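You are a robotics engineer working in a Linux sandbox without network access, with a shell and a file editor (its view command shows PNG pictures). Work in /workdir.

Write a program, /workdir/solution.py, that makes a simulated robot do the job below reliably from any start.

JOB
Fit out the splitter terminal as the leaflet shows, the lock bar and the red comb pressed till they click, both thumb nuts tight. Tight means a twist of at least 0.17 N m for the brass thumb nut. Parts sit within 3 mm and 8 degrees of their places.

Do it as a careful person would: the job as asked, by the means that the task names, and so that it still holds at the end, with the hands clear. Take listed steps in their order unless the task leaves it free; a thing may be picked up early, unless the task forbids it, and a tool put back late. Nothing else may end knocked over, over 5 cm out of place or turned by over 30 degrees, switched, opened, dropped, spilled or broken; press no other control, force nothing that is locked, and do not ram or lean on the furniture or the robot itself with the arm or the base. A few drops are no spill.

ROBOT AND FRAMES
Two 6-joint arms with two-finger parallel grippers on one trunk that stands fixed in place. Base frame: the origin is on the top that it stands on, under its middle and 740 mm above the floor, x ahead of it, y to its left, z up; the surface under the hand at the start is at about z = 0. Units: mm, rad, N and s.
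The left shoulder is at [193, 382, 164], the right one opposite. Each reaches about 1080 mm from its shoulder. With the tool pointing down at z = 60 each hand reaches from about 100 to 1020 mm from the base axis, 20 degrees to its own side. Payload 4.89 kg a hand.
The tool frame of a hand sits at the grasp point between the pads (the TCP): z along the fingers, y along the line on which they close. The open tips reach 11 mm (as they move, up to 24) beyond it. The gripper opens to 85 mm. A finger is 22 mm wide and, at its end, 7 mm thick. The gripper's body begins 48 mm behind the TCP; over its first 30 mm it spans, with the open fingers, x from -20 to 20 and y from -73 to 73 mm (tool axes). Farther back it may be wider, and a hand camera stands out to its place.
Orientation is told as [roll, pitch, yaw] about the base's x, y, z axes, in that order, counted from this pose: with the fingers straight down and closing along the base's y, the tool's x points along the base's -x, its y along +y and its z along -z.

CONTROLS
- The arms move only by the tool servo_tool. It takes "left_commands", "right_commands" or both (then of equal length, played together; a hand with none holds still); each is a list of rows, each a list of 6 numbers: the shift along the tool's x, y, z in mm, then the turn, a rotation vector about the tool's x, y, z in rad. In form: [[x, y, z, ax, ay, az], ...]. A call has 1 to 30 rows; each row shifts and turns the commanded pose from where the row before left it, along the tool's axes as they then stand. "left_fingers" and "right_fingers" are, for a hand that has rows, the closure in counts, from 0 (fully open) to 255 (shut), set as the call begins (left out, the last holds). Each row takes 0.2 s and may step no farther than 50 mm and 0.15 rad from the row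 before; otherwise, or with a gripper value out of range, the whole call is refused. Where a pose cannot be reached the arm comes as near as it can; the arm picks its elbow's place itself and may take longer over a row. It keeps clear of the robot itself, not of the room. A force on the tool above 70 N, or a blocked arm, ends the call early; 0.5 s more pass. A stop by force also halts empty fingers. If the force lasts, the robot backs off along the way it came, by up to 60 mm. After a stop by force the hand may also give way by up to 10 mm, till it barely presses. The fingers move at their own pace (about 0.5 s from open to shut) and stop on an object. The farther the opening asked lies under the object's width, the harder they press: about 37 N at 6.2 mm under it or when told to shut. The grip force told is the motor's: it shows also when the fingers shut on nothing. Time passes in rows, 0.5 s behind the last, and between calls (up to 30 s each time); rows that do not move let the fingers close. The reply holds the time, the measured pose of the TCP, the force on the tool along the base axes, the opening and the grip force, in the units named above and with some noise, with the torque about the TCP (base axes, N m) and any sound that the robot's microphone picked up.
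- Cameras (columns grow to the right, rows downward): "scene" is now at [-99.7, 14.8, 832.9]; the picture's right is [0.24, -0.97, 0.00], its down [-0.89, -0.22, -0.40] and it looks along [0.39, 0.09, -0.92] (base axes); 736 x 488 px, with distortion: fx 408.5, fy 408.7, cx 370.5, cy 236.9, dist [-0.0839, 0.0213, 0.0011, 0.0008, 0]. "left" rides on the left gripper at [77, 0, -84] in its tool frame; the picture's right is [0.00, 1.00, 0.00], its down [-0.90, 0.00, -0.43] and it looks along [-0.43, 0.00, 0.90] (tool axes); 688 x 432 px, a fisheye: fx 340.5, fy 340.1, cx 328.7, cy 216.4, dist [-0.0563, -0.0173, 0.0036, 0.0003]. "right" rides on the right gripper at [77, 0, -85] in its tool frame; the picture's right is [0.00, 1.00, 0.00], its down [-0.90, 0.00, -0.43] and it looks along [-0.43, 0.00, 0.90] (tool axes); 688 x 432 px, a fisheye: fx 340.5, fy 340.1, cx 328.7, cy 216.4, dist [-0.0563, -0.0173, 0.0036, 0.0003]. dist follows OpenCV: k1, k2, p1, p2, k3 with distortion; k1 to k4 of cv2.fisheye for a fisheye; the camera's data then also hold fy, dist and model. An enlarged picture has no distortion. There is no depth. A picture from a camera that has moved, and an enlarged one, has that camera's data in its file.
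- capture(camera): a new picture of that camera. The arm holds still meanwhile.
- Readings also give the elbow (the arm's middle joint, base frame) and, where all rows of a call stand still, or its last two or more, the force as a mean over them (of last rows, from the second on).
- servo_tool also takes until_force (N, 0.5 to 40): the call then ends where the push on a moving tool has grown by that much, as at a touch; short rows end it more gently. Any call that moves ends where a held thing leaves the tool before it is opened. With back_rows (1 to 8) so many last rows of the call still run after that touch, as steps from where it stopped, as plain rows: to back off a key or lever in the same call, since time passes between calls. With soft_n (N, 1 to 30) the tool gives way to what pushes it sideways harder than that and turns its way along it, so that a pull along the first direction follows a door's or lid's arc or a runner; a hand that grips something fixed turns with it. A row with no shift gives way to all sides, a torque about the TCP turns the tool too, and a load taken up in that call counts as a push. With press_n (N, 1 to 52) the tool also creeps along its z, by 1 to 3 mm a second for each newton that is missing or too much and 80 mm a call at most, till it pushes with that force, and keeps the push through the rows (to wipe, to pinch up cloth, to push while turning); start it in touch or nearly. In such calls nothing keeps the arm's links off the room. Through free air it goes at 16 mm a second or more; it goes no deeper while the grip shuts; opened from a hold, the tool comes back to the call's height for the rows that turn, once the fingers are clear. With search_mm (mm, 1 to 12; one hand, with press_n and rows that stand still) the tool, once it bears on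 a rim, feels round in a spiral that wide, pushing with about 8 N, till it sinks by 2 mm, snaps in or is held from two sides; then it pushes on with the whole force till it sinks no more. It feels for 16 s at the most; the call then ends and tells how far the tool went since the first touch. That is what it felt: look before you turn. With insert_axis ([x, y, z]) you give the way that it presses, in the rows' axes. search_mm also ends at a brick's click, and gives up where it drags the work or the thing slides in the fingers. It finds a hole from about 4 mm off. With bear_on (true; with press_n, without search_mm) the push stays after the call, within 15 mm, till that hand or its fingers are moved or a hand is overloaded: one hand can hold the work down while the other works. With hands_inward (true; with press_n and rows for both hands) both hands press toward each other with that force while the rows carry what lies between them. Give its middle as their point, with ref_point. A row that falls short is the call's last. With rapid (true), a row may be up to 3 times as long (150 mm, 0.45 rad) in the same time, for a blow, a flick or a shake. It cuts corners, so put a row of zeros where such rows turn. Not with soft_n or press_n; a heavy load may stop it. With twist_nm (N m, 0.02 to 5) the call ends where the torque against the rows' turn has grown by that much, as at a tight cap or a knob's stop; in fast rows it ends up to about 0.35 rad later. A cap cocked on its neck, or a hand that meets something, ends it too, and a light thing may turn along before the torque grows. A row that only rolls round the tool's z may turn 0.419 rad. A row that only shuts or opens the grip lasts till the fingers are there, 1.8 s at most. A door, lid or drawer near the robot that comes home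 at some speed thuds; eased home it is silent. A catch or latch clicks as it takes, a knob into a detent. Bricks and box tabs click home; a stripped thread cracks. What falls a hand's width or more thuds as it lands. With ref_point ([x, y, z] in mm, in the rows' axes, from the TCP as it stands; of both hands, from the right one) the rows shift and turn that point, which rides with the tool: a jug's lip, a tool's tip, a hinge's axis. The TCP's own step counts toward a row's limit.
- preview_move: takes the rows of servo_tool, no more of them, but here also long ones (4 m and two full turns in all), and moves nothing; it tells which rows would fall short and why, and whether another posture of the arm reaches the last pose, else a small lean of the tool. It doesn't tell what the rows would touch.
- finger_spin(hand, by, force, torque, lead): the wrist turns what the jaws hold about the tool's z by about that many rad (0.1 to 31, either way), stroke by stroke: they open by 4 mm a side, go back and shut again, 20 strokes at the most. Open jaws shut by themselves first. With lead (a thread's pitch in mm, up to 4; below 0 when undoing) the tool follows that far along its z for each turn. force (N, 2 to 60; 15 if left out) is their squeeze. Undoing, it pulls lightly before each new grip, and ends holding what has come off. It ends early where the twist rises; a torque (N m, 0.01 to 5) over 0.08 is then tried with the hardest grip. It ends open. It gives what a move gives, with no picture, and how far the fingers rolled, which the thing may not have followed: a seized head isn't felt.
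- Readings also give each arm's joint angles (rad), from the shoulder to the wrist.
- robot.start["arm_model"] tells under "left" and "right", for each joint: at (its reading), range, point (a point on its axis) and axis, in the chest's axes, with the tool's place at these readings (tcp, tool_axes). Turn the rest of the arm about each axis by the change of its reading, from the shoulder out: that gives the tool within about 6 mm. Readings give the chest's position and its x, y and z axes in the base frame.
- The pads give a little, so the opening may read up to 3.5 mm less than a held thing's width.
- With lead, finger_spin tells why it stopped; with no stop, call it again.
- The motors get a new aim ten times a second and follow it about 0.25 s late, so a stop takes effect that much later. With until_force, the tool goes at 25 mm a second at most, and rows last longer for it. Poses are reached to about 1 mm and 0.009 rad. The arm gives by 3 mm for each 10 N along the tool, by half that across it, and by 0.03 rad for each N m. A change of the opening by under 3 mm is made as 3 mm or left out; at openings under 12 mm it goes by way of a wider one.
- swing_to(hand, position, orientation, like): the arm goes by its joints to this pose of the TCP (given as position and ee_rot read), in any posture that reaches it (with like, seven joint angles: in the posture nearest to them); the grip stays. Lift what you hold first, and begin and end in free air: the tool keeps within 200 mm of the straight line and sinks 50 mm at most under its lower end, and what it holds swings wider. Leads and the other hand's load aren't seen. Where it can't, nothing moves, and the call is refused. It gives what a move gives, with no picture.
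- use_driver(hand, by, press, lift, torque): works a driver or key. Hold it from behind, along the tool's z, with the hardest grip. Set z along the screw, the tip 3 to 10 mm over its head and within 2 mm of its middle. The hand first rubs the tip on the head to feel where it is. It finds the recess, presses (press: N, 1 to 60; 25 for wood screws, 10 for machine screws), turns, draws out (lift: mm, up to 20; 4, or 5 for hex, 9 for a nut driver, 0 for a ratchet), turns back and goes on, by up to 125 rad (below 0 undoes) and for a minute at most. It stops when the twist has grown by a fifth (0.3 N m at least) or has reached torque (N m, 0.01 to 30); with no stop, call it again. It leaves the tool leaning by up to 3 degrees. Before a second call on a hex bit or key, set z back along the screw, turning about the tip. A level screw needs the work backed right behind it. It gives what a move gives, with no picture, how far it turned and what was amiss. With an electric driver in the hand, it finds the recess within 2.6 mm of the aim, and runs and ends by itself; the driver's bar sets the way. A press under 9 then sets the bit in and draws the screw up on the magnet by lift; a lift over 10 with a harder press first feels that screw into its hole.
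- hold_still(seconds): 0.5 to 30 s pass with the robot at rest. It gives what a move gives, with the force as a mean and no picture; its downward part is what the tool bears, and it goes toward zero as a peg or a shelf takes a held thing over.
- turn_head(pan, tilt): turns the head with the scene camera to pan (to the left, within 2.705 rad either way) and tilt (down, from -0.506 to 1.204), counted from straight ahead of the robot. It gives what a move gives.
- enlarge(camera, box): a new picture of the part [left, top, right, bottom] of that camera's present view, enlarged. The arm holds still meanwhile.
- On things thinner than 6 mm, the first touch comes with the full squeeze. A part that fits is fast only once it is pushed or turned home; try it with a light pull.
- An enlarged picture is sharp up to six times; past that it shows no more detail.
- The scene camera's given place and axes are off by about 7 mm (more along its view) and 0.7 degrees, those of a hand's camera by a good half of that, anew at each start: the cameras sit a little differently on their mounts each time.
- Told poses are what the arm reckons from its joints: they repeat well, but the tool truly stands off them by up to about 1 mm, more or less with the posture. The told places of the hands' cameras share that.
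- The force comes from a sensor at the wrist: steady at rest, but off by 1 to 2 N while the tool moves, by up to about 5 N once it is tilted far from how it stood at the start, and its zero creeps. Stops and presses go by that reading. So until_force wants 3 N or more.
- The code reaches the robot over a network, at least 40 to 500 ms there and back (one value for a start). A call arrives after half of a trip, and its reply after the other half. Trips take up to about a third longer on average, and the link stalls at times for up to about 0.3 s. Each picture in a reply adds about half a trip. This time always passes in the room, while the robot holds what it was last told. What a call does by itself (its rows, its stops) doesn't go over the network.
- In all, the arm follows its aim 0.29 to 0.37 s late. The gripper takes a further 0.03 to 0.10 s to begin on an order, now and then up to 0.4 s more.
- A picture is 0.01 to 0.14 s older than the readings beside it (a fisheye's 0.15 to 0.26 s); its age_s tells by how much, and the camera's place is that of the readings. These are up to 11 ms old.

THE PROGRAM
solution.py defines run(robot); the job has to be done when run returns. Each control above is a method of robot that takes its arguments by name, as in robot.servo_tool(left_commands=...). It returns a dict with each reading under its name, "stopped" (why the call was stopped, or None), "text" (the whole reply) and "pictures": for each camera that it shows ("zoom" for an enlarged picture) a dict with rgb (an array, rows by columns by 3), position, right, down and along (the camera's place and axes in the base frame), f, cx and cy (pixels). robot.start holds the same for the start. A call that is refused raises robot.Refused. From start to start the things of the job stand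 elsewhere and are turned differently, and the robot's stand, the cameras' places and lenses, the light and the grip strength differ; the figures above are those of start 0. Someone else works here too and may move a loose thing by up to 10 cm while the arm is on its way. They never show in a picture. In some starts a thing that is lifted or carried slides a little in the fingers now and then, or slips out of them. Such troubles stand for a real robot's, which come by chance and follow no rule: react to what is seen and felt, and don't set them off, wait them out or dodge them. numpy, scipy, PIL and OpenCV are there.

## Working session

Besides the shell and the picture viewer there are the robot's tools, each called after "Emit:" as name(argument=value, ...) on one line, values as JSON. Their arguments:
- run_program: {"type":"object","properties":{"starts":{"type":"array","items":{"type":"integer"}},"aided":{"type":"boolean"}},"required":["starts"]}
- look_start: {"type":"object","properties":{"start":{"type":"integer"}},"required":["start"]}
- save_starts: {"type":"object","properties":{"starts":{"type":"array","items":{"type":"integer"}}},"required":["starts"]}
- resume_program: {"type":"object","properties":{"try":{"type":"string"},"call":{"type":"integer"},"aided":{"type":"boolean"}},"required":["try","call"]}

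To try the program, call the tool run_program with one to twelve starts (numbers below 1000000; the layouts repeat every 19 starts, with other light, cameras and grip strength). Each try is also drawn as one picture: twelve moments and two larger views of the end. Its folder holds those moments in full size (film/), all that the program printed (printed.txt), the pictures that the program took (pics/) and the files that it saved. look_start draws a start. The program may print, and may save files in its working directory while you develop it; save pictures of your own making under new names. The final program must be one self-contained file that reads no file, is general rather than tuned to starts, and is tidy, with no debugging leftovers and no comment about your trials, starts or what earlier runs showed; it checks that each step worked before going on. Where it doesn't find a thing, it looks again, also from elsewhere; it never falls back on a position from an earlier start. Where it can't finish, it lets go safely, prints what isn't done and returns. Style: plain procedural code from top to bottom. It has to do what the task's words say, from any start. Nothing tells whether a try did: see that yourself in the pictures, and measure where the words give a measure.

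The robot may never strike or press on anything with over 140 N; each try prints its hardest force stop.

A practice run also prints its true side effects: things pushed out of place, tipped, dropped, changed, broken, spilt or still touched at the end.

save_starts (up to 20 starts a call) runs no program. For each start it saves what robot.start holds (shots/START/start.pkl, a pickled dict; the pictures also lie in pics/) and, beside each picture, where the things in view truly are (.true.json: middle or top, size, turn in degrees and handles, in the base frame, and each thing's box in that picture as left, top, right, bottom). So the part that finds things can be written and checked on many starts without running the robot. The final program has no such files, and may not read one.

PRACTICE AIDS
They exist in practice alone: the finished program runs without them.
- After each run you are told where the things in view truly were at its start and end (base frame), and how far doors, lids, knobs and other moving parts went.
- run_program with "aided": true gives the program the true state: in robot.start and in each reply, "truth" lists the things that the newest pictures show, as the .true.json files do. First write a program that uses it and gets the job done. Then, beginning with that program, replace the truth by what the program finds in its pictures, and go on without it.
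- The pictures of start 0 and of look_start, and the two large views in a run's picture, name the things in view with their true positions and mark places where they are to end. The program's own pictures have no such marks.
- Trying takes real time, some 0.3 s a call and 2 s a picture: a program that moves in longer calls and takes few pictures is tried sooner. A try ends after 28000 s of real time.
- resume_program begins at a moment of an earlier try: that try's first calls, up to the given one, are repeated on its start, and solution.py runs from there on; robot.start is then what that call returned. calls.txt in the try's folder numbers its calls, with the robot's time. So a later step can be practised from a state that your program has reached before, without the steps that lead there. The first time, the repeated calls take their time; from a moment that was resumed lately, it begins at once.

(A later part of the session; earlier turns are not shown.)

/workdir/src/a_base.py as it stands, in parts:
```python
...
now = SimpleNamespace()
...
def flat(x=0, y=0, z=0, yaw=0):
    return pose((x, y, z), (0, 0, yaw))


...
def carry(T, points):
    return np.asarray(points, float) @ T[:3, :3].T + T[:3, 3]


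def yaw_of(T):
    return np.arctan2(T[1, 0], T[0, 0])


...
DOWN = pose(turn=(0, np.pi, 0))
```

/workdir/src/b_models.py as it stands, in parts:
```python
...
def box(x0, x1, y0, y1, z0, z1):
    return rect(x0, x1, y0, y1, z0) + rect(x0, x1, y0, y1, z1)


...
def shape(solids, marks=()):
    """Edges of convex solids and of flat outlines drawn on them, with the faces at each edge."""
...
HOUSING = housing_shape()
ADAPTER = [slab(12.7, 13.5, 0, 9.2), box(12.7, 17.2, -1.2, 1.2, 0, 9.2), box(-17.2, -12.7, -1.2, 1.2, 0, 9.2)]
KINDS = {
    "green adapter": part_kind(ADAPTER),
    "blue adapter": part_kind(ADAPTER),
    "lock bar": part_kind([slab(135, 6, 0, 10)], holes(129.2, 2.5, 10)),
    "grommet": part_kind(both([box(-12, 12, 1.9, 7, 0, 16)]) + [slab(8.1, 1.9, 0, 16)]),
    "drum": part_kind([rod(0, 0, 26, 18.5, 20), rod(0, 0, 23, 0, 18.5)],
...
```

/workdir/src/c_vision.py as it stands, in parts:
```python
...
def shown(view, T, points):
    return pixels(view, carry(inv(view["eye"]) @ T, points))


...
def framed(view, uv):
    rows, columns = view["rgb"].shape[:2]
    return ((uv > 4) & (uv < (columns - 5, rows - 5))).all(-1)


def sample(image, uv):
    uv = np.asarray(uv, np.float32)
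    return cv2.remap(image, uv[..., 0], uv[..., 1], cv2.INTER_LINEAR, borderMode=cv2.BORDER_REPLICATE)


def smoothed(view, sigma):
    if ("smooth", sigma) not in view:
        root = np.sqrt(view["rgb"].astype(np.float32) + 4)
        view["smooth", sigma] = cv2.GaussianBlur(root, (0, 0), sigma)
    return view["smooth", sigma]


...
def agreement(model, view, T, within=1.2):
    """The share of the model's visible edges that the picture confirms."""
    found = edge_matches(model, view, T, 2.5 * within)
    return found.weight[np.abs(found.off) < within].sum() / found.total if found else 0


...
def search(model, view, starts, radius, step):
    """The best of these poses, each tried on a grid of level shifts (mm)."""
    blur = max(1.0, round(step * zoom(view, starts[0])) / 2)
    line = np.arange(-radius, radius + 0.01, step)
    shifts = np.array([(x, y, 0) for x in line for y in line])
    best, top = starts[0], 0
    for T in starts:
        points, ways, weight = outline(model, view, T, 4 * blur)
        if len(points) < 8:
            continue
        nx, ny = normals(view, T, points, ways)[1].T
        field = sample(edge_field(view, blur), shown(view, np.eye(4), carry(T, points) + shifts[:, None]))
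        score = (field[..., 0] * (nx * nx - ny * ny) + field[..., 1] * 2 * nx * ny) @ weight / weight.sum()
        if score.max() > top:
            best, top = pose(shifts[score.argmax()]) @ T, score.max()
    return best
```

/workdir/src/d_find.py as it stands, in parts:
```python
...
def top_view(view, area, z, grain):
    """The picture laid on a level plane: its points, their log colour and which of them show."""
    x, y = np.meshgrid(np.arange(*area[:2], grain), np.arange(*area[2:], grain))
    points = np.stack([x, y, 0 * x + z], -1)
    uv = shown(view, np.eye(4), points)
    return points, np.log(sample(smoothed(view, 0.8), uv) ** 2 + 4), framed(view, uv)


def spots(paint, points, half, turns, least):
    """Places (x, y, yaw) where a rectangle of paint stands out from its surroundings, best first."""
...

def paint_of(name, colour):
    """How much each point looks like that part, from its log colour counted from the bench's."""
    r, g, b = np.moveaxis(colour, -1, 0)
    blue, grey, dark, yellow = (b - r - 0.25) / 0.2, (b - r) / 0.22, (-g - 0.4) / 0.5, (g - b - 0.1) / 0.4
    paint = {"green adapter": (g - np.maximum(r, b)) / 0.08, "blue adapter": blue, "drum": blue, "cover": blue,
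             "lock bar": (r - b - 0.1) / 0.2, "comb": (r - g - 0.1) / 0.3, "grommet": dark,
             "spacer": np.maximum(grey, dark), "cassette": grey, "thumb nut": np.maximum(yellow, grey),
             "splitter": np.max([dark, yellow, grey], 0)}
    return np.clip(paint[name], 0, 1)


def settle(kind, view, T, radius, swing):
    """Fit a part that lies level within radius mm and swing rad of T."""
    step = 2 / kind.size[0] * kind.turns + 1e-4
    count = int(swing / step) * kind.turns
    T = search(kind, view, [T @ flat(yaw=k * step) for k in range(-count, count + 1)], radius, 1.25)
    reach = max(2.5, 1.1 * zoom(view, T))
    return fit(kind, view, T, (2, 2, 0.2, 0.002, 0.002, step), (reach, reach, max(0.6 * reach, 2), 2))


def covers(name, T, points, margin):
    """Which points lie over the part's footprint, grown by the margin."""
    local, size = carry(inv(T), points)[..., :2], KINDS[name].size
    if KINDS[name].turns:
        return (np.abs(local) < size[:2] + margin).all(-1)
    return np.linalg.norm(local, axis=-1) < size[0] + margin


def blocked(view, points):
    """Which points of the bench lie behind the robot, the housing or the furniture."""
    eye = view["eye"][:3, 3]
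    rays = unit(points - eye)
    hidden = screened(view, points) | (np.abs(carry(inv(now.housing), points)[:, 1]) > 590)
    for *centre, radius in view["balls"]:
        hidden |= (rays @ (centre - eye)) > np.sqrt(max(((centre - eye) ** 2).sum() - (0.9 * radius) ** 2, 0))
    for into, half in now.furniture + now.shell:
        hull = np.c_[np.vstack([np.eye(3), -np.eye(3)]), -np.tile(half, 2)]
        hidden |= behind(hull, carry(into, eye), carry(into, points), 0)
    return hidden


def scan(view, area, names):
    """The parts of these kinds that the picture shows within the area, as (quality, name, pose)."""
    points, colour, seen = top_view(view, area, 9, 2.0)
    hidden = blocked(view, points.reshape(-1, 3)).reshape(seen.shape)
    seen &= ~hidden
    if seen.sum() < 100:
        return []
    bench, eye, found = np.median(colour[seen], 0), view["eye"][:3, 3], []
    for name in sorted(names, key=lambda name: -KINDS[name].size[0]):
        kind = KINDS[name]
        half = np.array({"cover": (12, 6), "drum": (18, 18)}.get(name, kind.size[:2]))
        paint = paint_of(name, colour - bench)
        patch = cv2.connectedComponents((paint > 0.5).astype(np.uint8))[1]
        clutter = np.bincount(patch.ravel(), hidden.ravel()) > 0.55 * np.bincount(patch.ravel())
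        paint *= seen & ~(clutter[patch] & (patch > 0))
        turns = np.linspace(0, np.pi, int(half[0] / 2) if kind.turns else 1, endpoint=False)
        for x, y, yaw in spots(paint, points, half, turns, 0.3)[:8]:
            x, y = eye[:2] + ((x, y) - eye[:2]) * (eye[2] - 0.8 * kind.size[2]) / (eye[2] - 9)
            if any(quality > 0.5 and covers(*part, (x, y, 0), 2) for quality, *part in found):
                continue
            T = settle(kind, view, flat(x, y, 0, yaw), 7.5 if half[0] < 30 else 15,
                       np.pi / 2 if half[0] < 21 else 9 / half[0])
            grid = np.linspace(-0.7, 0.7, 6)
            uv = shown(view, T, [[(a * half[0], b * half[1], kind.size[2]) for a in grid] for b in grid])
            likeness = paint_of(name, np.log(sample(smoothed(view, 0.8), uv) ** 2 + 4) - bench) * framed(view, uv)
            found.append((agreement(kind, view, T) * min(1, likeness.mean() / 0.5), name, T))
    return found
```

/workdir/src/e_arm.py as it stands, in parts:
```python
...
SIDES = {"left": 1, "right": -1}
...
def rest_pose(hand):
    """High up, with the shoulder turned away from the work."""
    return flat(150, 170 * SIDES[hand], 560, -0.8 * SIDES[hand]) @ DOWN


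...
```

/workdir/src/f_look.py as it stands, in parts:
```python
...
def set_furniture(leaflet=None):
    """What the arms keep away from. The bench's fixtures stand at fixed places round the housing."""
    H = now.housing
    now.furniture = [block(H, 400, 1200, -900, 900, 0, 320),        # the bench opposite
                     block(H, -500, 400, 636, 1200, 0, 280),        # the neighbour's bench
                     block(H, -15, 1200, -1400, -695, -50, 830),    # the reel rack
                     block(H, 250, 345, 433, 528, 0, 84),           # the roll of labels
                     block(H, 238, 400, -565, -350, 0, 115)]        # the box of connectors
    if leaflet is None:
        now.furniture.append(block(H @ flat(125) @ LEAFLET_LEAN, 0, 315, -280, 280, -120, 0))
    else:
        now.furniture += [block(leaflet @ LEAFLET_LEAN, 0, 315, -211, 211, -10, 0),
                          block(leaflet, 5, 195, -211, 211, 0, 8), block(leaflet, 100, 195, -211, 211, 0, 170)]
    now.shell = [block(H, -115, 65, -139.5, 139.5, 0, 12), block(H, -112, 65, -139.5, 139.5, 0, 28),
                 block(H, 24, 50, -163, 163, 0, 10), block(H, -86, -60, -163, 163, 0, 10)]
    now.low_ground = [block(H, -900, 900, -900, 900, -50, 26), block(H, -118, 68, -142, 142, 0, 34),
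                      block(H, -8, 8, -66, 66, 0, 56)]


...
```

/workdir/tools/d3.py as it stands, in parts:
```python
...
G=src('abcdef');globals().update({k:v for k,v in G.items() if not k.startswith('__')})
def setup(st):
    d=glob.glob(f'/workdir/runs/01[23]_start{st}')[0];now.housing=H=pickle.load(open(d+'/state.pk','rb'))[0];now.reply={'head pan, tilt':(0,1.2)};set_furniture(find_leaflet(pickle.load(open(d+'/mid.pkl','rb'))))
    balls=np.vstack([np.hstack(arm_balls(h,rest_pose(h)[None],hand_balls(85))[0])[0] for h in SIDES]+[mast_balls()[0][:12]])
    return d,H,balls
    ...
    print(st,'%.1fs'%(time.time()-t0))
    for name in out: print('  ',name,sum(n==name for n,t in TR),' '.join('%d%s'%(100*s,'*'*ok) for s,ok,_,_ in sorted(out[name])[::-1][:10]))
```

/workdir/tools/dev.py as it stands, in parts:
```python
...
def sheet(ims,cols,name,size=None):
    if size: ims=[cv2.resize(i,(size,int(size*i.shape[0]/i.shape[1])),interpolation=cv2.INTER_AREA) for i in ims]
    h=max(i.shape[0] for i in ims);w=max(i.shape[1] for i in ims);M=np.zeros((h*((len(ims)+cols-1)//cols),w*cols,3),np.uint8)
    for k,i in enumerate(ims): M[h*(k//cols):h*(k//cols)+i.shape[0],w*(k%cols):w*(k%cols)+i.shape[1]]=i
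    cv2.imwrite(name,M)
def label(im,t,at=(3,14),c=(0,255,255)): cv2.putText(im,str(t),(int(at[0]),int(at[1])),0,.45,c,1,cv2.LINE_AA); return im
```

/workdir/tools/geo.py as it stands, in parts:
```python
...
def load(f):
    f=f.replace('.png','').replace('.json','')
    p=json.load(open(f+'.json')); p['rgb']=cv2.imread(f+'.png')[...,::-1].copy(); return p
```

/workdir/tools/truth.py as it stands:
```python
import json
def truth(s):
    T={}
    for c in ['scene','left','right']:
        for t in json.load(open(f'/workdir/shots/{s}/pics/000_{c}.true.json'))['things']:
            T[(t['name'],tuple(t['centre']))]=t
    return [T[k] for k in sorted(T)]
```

View /workdir/v/a.png

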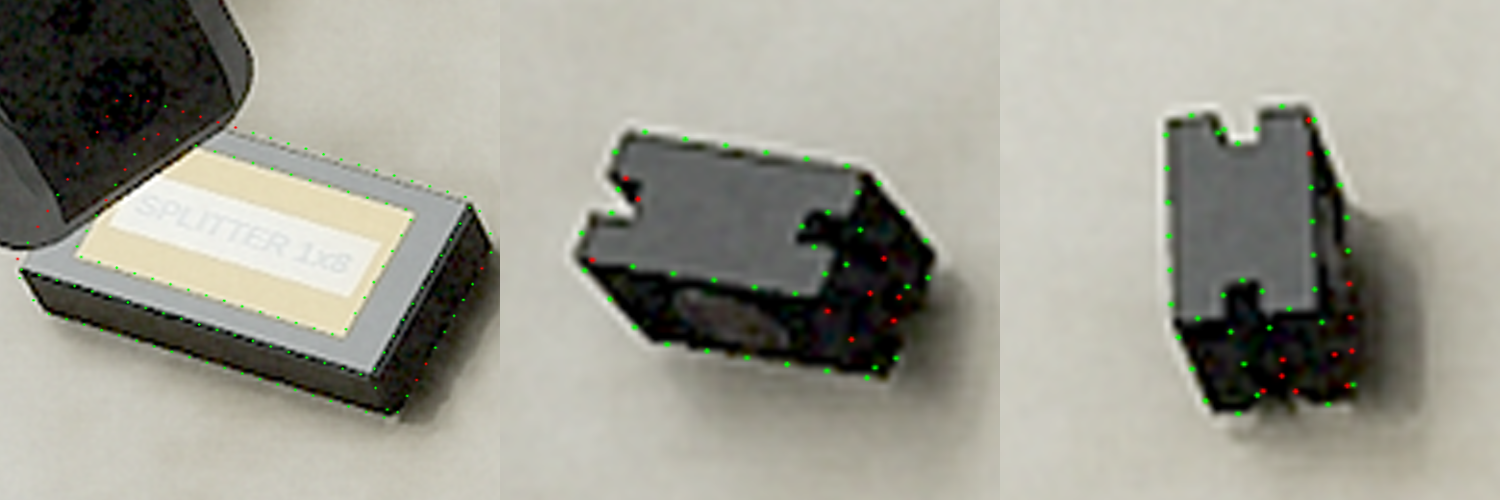

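```bash
cd /workdir && python - <<'E'
s=open('src/d_find.py').read()
s=s.replace('''        clutter = np.bincount(patch.ravel(), hidden.ravel()) > 0.55 * np.bincount(patch.ravel())
''','''        cells = np.bincount(patch.ravel())
        clutter = (np.bincount(patch.ravel(), hidden.ravel()) > 0.55 * cells) | (cells > 4 * np.prod(half + 5))
''')
s=s.replace('"splitter": np.max([dark, yellow, grey], 0)}','"splitter": np.maximum(np.abs(b - r) / 0.2, (np.abs(g) - 0.1) / 0.3)}')
s=s.replace("np.pi / 2 if half[0] < 21 else 9 / half[0])","np.pi / 2 if half[0] < 21 else 14 / half[0])")
s=s.replace("(0.9 * radius) ** 2","radius ** 2")
open('src/d_find.py','w').write(s)
s=open('src/e_arm.py').read()
s=s.replace("flat(150, 170 * SIDES[hand], 560,","flat(190, 170 * SIDES[hand], 620,")
open('src/e_arm.py','w').write(s)
s=open('tools/d3.py').read()
s=s.replace("rest_pose(h)[None]","(flat(150,170*SIDES[h],560,-.8*SIDES[h])@DOWN)[None]").replace("[::-1][:10]","[::-1][:9] if s>.3")
open('tools/d3.py','w').write(s)
E
cd tools; (python d3.py 7 1 2 0 3 >/tmp/a.txt & python d3.py 5 9 11 13 18 > /tmp/b.txt; wait); grep -v '^\[' /tmp/a.txt | pr -t -m -w 140 - <(grep -v '^\[' /tmp/b.txt)
```

```text
7 16.3s								      5 21.8s
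   green adapter 3 92* 92* 89* 88* 86 85* 83* 30*		      	 green adapter 4 84* 83* 82* 81* 76* 72* 69*
   blue adapter 2 93* 90* 57					      	 blue adapter 2 82* 81* 81* 78* 65 35
   lock bar 1 98*						      	 lock bar 1 99*
   grommet 2 50 49 46 44 44 43 42 38 37				      	 grommet 2 96* 84* 60 53 51 48 45 43 41
   drum 2 97* 97*						      	 drum 2 97* 94* 62*
   splitter 1 35 33 30						      	 splitter 1 38 33 30 30
   spacer 2 68* 68* 67* 53 44 44 44 41 39			      	 spacer 2 66* 66* 61* 53 47 46 44 43 41
   cassette 1 82* 75*						      	 cassette 1 64*
   comb 0 89 64 51 36 34					      	 comb 0 65 58 49 44
   cover 1 59*							      	 cover 1 82* 81* 33*
   thumb nut 1 82* 76 74 72* 43 36 35				      	 thumb nut 0 85 78 53 45 41 38 37 30
1 22.3s								      9 22.5s
   green adapter 4 92* 92* 84* 77* 72*				      	 green adapter 4 95* 93* 88* 83* 71* 71*
   blue adapter 2 100* 96* 72*					      	 blue adapter 2 94* 90* 87* 81* 53 38
   lock bar 1 99*						      	 lock bar 1 99*
   grommet 2 95* 83* 78 56 50 48 47 47 47			      	 grommet 2 96* 92* 55 54 46 44 41 41 39
   drum 2 96* 95* 94* 94* 32 32					      	 drum 2 99* 96* 95* 95*
   splitter 1 31 30						      	 splitter 1 59 35 34
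   spacer 2 61* 59* 57* 54 54 43 43 40 37			      	 spacer 2 69* 60* 39 34 33 31 30
   cassette 1 78*						      	 cassette 1 86*
   comb 0 75 47 46 39 38					      	 comb 0 80 67 50 44 44 38 35 35 32
   cover 1 73* 56* 53*						      	 cover 1 61* 56*
   thumb nut 0 73 71 66 35 34					      	 thumb nut 0 73 72 70 45 43 35
2 18.6s								      11 18.9s
   green adapter 4 95* 92* 92* 92* 84* 82* 73* 57* 55*		      	 green adapter 4 88* 86* 76* 75* 74*
   blue adapter 2 84* 79*					      	 blue adapter 2 99* 95* 81* 47 41
   lock bar 1 94*						      	 lock bar 1 100*
   grommet 2 87* 82* 61* 46 41 41 40 39 38			      	 grommet 2 85* 81* 63* 58* 54 53* 49 48 42*
   drum 2 98* 98* 96*						      	 drum 2 97* 94*
   splitter 1 30						      	 splitter 1 32 32 30
   spacer 2 68* 64* 46 45 43 43 41 41 40			      	 spacer 2 87* 86* 86* 43 40 33 32 31 31
   cassette 1 65*						      	 cassette 1 89*
   comb 0 97 45 41 38 30					      	 comb 0 94 80 54 41 30
   cover 1 59* 59* 59* 30*					      	 cover 1 63*
   thumb nut 0 75 73 70						      	 thumb nut 0 82 78 77 40 40 30
0 17.9s								      13 18.9s
   green adapter 4 86* 80* 75* 70* 68* 68* 64*			      	 green adapter 4 91* 89* 84* 80* 80* 74*
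   blue adapter 2 88* 88* 88* 85*				      	 blue adapter 2 79* 74* 72*
   lock bar 1 90*						      	 lock bar 1 96*
   grommet 2 94* 93* 92* 91* 74* 63 53* 53 49			      	 grommet 2 93* 82* 78* 74* 47 41 38 35 35
   drum 2 93* 90*						      	 drum 2 95* 93* 92*
   splitter 1 37 33 31 30					      	 splitter 1 35 35
   spacer 2 79* 65* 52 39 38 34 31				      	 spacer 2 55* 55* 49* 46 45 44 43 42 41
   cassette 1 72*						      	 cassette 1
   comb 0 79 70 46 37 33 30					      	 comb 0 60 54 48 44 37
   cover 1 67* 63* 56* 41 30					      	 cover 1 49*
   thumb nut 0 83 81 45 33					      	 thumb nut 0 86 77 66 63 46 45 44 36 35
3 20.6s								      18 20.8s
   green adapter 4 92* 90* 80* 77* 54*				      	 green adapter 4 82* 80* 78* 77* 76* 40*
   blue adapter 2 92* 91* 85*					      	 blue adapter 2 87* 82*
   lock bar 1 98*						      	 lock bar 1
   grommet 2 59 54 53 52 48 45 45 43 42				      	 grommet 2 81* 79* 79* 59 58 52 51 48 38
   drum 2 97* 97* 95*						      	 drum 2 100* 98* 95*
   splitter 1 36 33 30						      	 splitter 1 84* 47 33
   spacer 2 66* 62* 60* 49 46 45 44 42 42			      	 spacer 2 63* 59* 52 50* 43 41 41 36 34
   cassette 1 81*						      	 cassette 1
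   comb 0 65 60 46 41 41 41 41 41 33				      	 comb 0 58
   cover 1 59*							      	 cover 1 58* 57* 56* 54*
   thumb nut 0 81 78 76 75 75 75				      	 thumb nut 0 66 52 43 37 35 34
```

```bash
cd /workdir/tools && cat > d8.py <<'E'
from d3 import *
ims=[]
for st,k,name in eval(sys.argv[1]):
    d,H,balls=setup(st);v=pickle.load(open(f'{d}/tile{k}.pkl','rb'));v['balls']=balls
    x,y=list(itertools.product((-170,160),(-340,0,340)))[k];c=carry(H,(x,y,0));area=(c[0]-200,c[0]+200,c[1]-260,c[1]+260)
    rec=[];old=G['spots']
    def sp(paint,points,half,turns,least):
        r=old(paint,points,half,turns,least);rec.append((paint,r));return r
    G['spots']=sp;f=scan(v,area,[name]);G['spots']=old
    p,r=rec[0];im=cv2.cvtColor(cv2.resize((p*200).astype(np.uint8),None,fx=2,fy=2),cv2.COLOR_GRAY2BGR)
    for i,(x,y,a) in enumerate(r[:8]):
        u=np.array([x-area[0],y-area[2]]);e=20*np.array([np.cos(a),np.sin(a)]);cv2.line(im,tuple((u-e).astype(int)),tuple((u+e).astype(int)),(0,0,255));label(im,i,u)
    for q,n,T in f: cv2.circle(im,(int(T[0,3]-area[0]),int(T[1,3]-area[2])),3,(0,255,0),-1)
    ims.append(label(im,(st,name)))
sheet(ims,4,'../v/a.png')
E
python d8.py "[(7,5,'grommet'),(1,5,'splitter'),(13,1,'cassette'),(18,4,'lock bar'),(13,0,'cassette'),(13,2,'cassette'),(18,0,'cassette'),(18,2,'cassette')]" >/dev/null; python -c "
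from truth import *
for s in (13,18): print([(t['centre'],t['yaw']) for t in truth(s) if 'cream' in t['name']])"
```

```text
[([241.0, -510.0, 6.0], 169.0)]
[([230.0, -528.0, 6.0], 35.0)]
```

View /workdir/v/a.png

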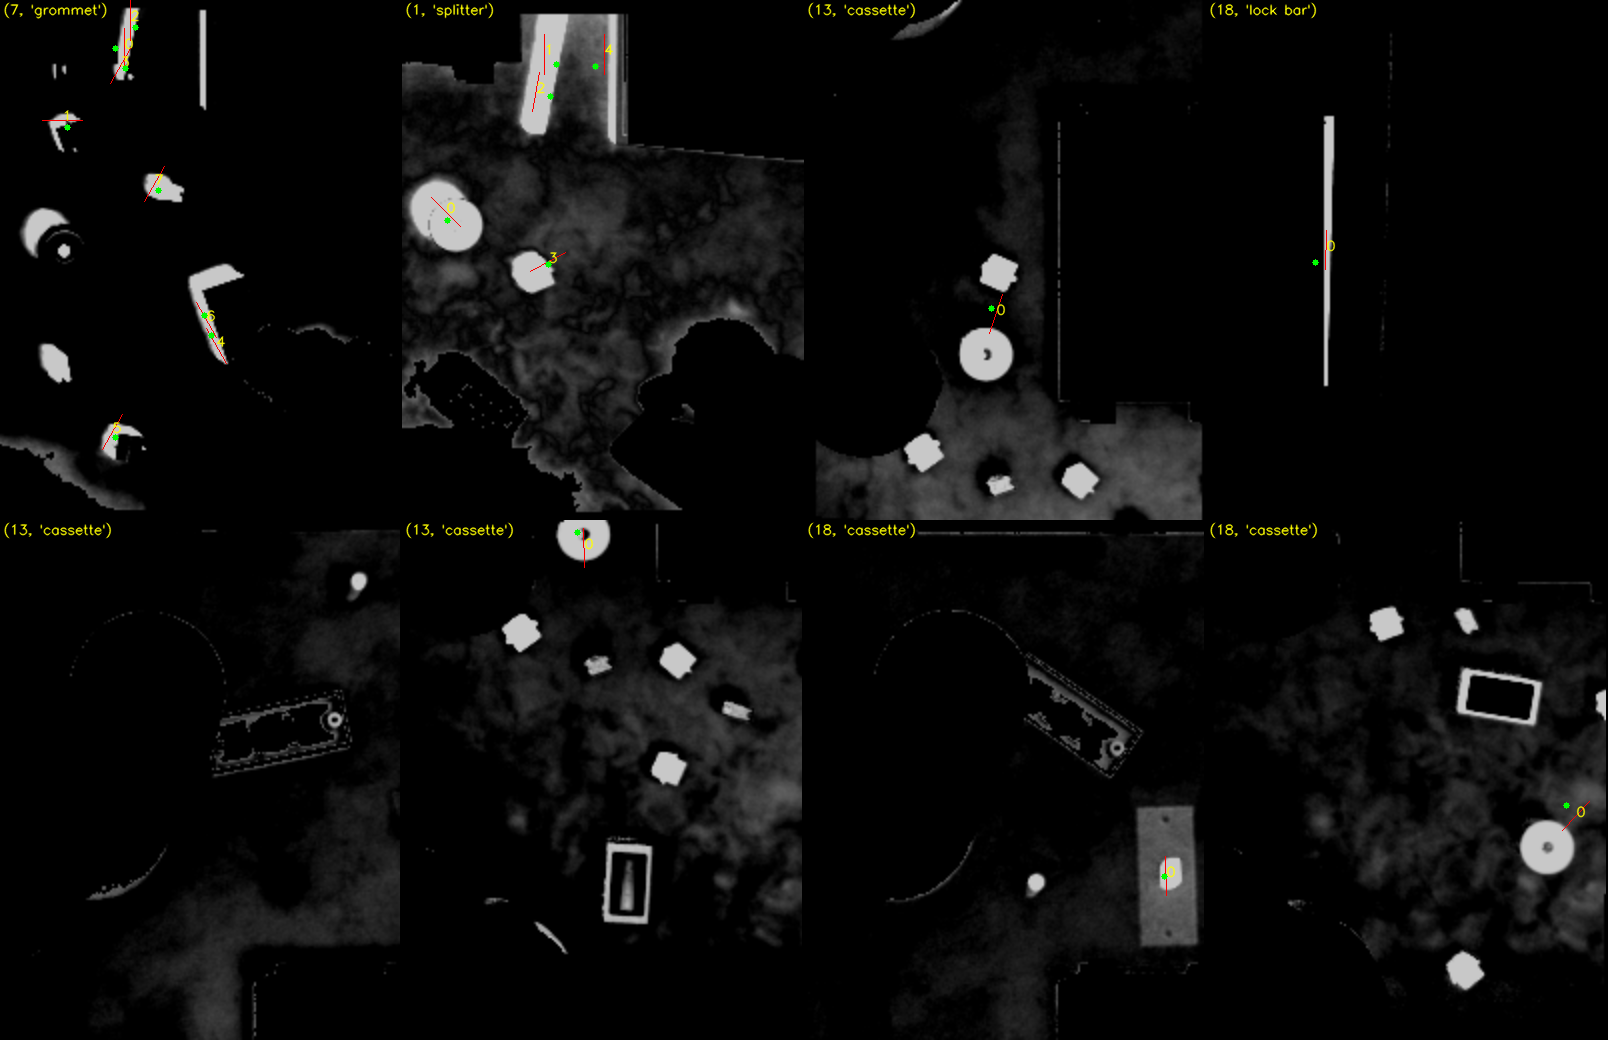

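```bash
cd /workdir && python - <<'E'
s=open('src/c_vision.py').read()
s=s.replace('''    """The best of these poses, each tried on a grid of level shifts (mm)."""''','''    """The best of these poses, each tried on a grid of level shifts (radius in mm, or one for x and y)."""''')
s=s.replace('''    line = np.arange(-radius, radius + 0.01, step)
    shifts = np.array([(x, y, 0) for x in line for y in line])
''','''    lines = [np.arange(-int(r / step), int(r / step) + 1) * step for r in np.broadcast_to(radius, 2)]
    shifts = carry(flat(yaw=yaw_of(starts[len(starts) // 2])), list(itertools.product(*lines, [0])))
''')
open('src/c_vision.py','w').write(s)
s=open('src/b_models.py').read()
s=s.replace('''ADAPTER = [''','''SHELL = shape([box(-115, -112, -139.5, 139.5, 0, 8.6), box(-112, 65, -139.5, 139.5, 0, 29),
               box(24, 50, -163, 163, 0, 8), box(-86, -60, -163, 163, 0, 8)])
ADAPTER = [''')
open('src/b_models.py','w').write(s)
s=open('src/f_look.py').read()
a=s.index('    now.shell =');b=s.index('    now.low_ground')
s=s[:a]+s[b:]
open('src/f_look.py','w').write(s)
s=open('src/d_find.py').read()
a=s.index('def paint_of');b=s.index('def settle')
s=s[:a]+'''def paint_of(name, colour):
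    """How much each point looks like that part, from its log colour counted from the bench's."""
    r, g, b = np.moveaxis(colour, -1, 0)
    blue, grey, yellow = (b - r - 0.25) / 0.2, (b - r) / 0.2, (g - b - 0.1) / 0.3
    paint = {"green adapter": (g - np.maximum(r, b)) / 0.08, "blue adapter": blue, "drum": blue, "cover": blue,
             "lock bar": (r - b - 0.1) / 0.2, "comb": (r - g - 0.1) / 0.3, "splitter": np.maximum(grey, yellow),
             "grommet": np.minimum((-g - 0.3) / 0.5, np.minimum(grey + 0.7, 2.7 - grey)),
             "spacer": np.minimum(grey, 3.2 - grey), "thumb nut": np.maximum(yellow, np.minimum(grey, g / 0.1)),
             "cassette": np.minimum(b / 0.25, 3 - grey)}
    return np.clip(paint[name], 0, 1)


'''+s[b:]
s=s.replace("now.furniture + now.shell","now.furniture").replace("- radius ** 2, 0))","- (radius + 3) ** 2, 0))")
s=s[:s.index('def scan(')]+'''def scan(view, area, names):
    """The parts of these kinds that the picture shows within the area, as (quality, name, pose)."""
    view = dict(view, screens=view["screens"] + [(SHELL, now.housing)])
    points, colour, seen = top_view(view, area, 9, 2.0)
    seen[seen] = ~blocked(view, points[seen])
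    if seen.sum() < 100:
        return []
    usual = np.median(colour[seen], 0)
    levels = np.clip((colour - usual) * seen[..., None] * 128 + 128.5, 0, 255).astype(np.uint8)
    bench = usual + cv2.medianBlur(levels, 91) / 128 - 1
    eye, found = view["eye"][:3, 3], []
    for name in sorted(names, key=lambda name: -KINDS[name].size[0]):
        kind = KINDS[name]
        half = np.array({"cover": (12, 6), "drum": (18, 18)}.get(name, kind.size[:2]))
        paint = paint_of(name, colour - bench) * seen
        patch = cv2.connectedComponents((paint > 0.5).astype(np.uint8))[1]
        paint *= (np.bincount(patch.ravel())[patch] < 3 * np.prod(half + 5)) | (patch == 0)
        turns = np.linspace(0, np.pi, int(half[0] / 2) if kind.turns else 1, endpoint=False)
        for x, y, yaw in spots(paint, points, half, turns, 0.3)[:8]:
            ground = bench[int((y - area[2]) / 2), int((x - area[0]) / 2)]
            x, y = eye[:2] + ((x, y) - eye[:2]) * (eye[2] - 0.8 * kind.size[2]) / (eye[2] - 9)
            if any(quality > 0.55 and covers(*part, (x, y, 0), 5) for quality, *part in found):
                continue
            T = settle(kind, view, flat(x, y, 0, yaw), 5 + half / 8, np.pi / 2 if half[0] < 21 else 12 / half[0])
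            grid = np.linspace(-0.8, 0.8, 7)
            uv = shown(view, T, [[(a * half[0], b * half[1], kind.size[2]) for a in grid] for b in grid])
            likeness = paint_of(name, np.log(sample(smoothed(view, 0.8), uv) ** 2 + 4) - ground) * framed(view, uv)
            found.append((agreement(kind, view, T) * min(1, likeness.mean() / 0.45), name, T))
    return found
'''
open('src/d_find.py','w').write(s)
E
cd tools; (python d3.py 7 1 2 0 3 >/tmp/a.txt & python d3.py 5 9 11 13 18 > /tmp/b.txt; wait); grep -v '^\[' /tmp/a.txt | pr -t -m -w 130 - <(grep -v '^\[' /tmp/b.txt) | tr -s '\t '
```

```text
7 15.0s	 5 18.0s
 green adapter 3 92* 91* 90* 88* 87 86* 82* 46*	 green adapter 4 84* 83* 82* 81* 76* 73* 72*
 blue adapter 2 93* 86* 42	 blue adapter 2 82* 81* 81* 76* 38
 lock bar 1 98*	 lock bar 1 85
 grommet 2 82* 76* 62 56* 52 49 46 40 39	 grommet 2 96* 87* 47 42 41 41 41 40 37
 drum 2 97* 97*	 drum 2 97* 94* 69* 30
 splitter 1 45	 splitter 1 74* 33 30
 spacer 2 68* 68* 67* 57 56 53 53 52 51	 spacer 2 65* 65* 61* 54 53 50 48 47 46
 cassette 1 82* 77* 76*	 cassette 1 93*
 comb 0 77 59 50 50 39	 comb 0 58 58 49 45 44
 cover 1 59*	 cover 1 82* 81* 49 34*
 thumb nut 1 77* 75 74 73* 55 52 41 37 36	 thumb nut 0 85 78 38 37 34 34
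1 16.9s	 9 16.9s
 green adapter 4 93* 92* 84* 79* 72*	 green adapter 4 93* 92* 88* 83* 71* 70*
 blue adapter 2 100* 96* 75*	 blue adapter 2 94* 90* 87* 81*
 lock bar 1 99*	 lock bar 1 99*
 grommet 2 95* 81* 57 48 37 37 34 33	 grommet 2 96* 95* 79* 52 51 47 46 41 40
 drum 2 96* 95* 94* 94* 32 31 30	 drum 2 99* 97* 96* 95* 95*
 splitter 1 82* 41	 splitter 1 42 33
 spacer 2 61 61* 59* 57 57* 50 48 48 46	 spacer 2 67* 60* 53 49 49 46 45 45 45
 cassette 1 78*	 cassette 1 87*
 comb 0 60 49 46 39 33	 comb 0 70 67 50 44 44 38 35 32 32
 cover 1 70* 55* 53* 34	 cover 1 61* 59*
 thumb nut 0 73 71 66 40 37 34	 thumb nut 0 73 72 70 43 40 37 36 36 36
2 14.3s	 11 15.4s
 green adapter 4 92* 92* 92* 92* 84* 82* 73* 60* 57*	 green adapter 4 88* 86* 76* 76* 75*
 blue adapter 2 84* 79*	 blue adapter 2 99* 95* 81* 47 39
 lock bar 1 94* 32 32	 lock bar 1 100*
 grommet 2 82* 81* 52 50 48 45 42 40 30	 grommet 2 86* 85* 85* 83* 81* 78* 58 52 47
 drum 2 98* 98* 96*	 drum 2 97* 94*
 splitter 1	 splitter 1 75* 74* 44 40
 spacer 2 68* 64* 51 47 47 46 45 44 43	 spacer 2 87* 86* 86* 69 65 56 56 53 52
 cassette 1 78*	 cassette 1 88*
 comb 0 90 41 35 32	 comb 0 85 80 54 53 41 30
 cover 1 59* 59* 59* 34*	 cover 1 63*
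 thumb nut 0 78 73 71 31	 thumb nut 0 82 80 77 55 40 32 31 30
0 17.9s	 13 15.9s
 green adapter 4 82* 82* 82* 70* 68* 68* 63*	 green adapter 4 91* 89* 84* 80* 80* 71*
 blue adapter 2 88* 88* 85* 85* 49 48 48 40 32	 blue adapter 2 77* 75* 72* 42
 lock bar 1 83	 lock bar 1 98*
 grommet 2 95* 94* 93* 92* 84* 67 60* 52* 47	 grommet 2 93* 82* 78* 74* 60 56 48 47 47
 drum 2 93* 90*	 drum 2 95* 92*
 splitter 1 30	 splitter 1 87* 38
 spacer 2 79* 65* 56 51 51 50 46 46 44	 spacer 2 59 56* 55 55* 54 52 49* 46 45
 cassette 1 81*	 cassette 1 81*
 comb 0 79 77 46 34 31 30	 comb 0 62 55 48 45 44
 cover 1 67* 56* 50* 41 33	 cover 1 49* 30
 thumb nut 0 83 81 38 33 33	 thumb nut 0 86 77 66 65 50 32
3 16.8s	 18 17.2s
 green adapter 4 92* 89* 80* 80* 55*	 green adapter 4 83* 80* 78* 76* 75* 39 34* 34* 32
 blue adapter 2 92* 91* 86* 47 47	 blue adapter 2 93* 82* 35 34 33
 lock bar 1 98*	 lock bar 1 94*
 grommet 2 81* 80* 80* 79* 61 41 40 32 31	 grommet 2 81* 79* 56* 46 45 43 42 39 39
 drum 2 97* 97* 95*	 drum 2 100* 98* 95*
 splitter 1 86* 33 32	 splitter 1 82* 79* 30
 spacer 2 66* 62* 57* 55 47 47 46 46 46	 spacer 2 63* 61 59* 53 50* 50 49 46 45
 cassette 1 91* 91*	 cassette 1 58*
 comb 0 65 46 46 46 44 44 41 41 41	 comb 0 58
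 cover 1 38*	 cover 1 58* 57* 57* 54*
 thumb nut 0 79 78 76 75 75 74 30	 thumb nut 0 79 74 66 51 46 46 45 39 35
```

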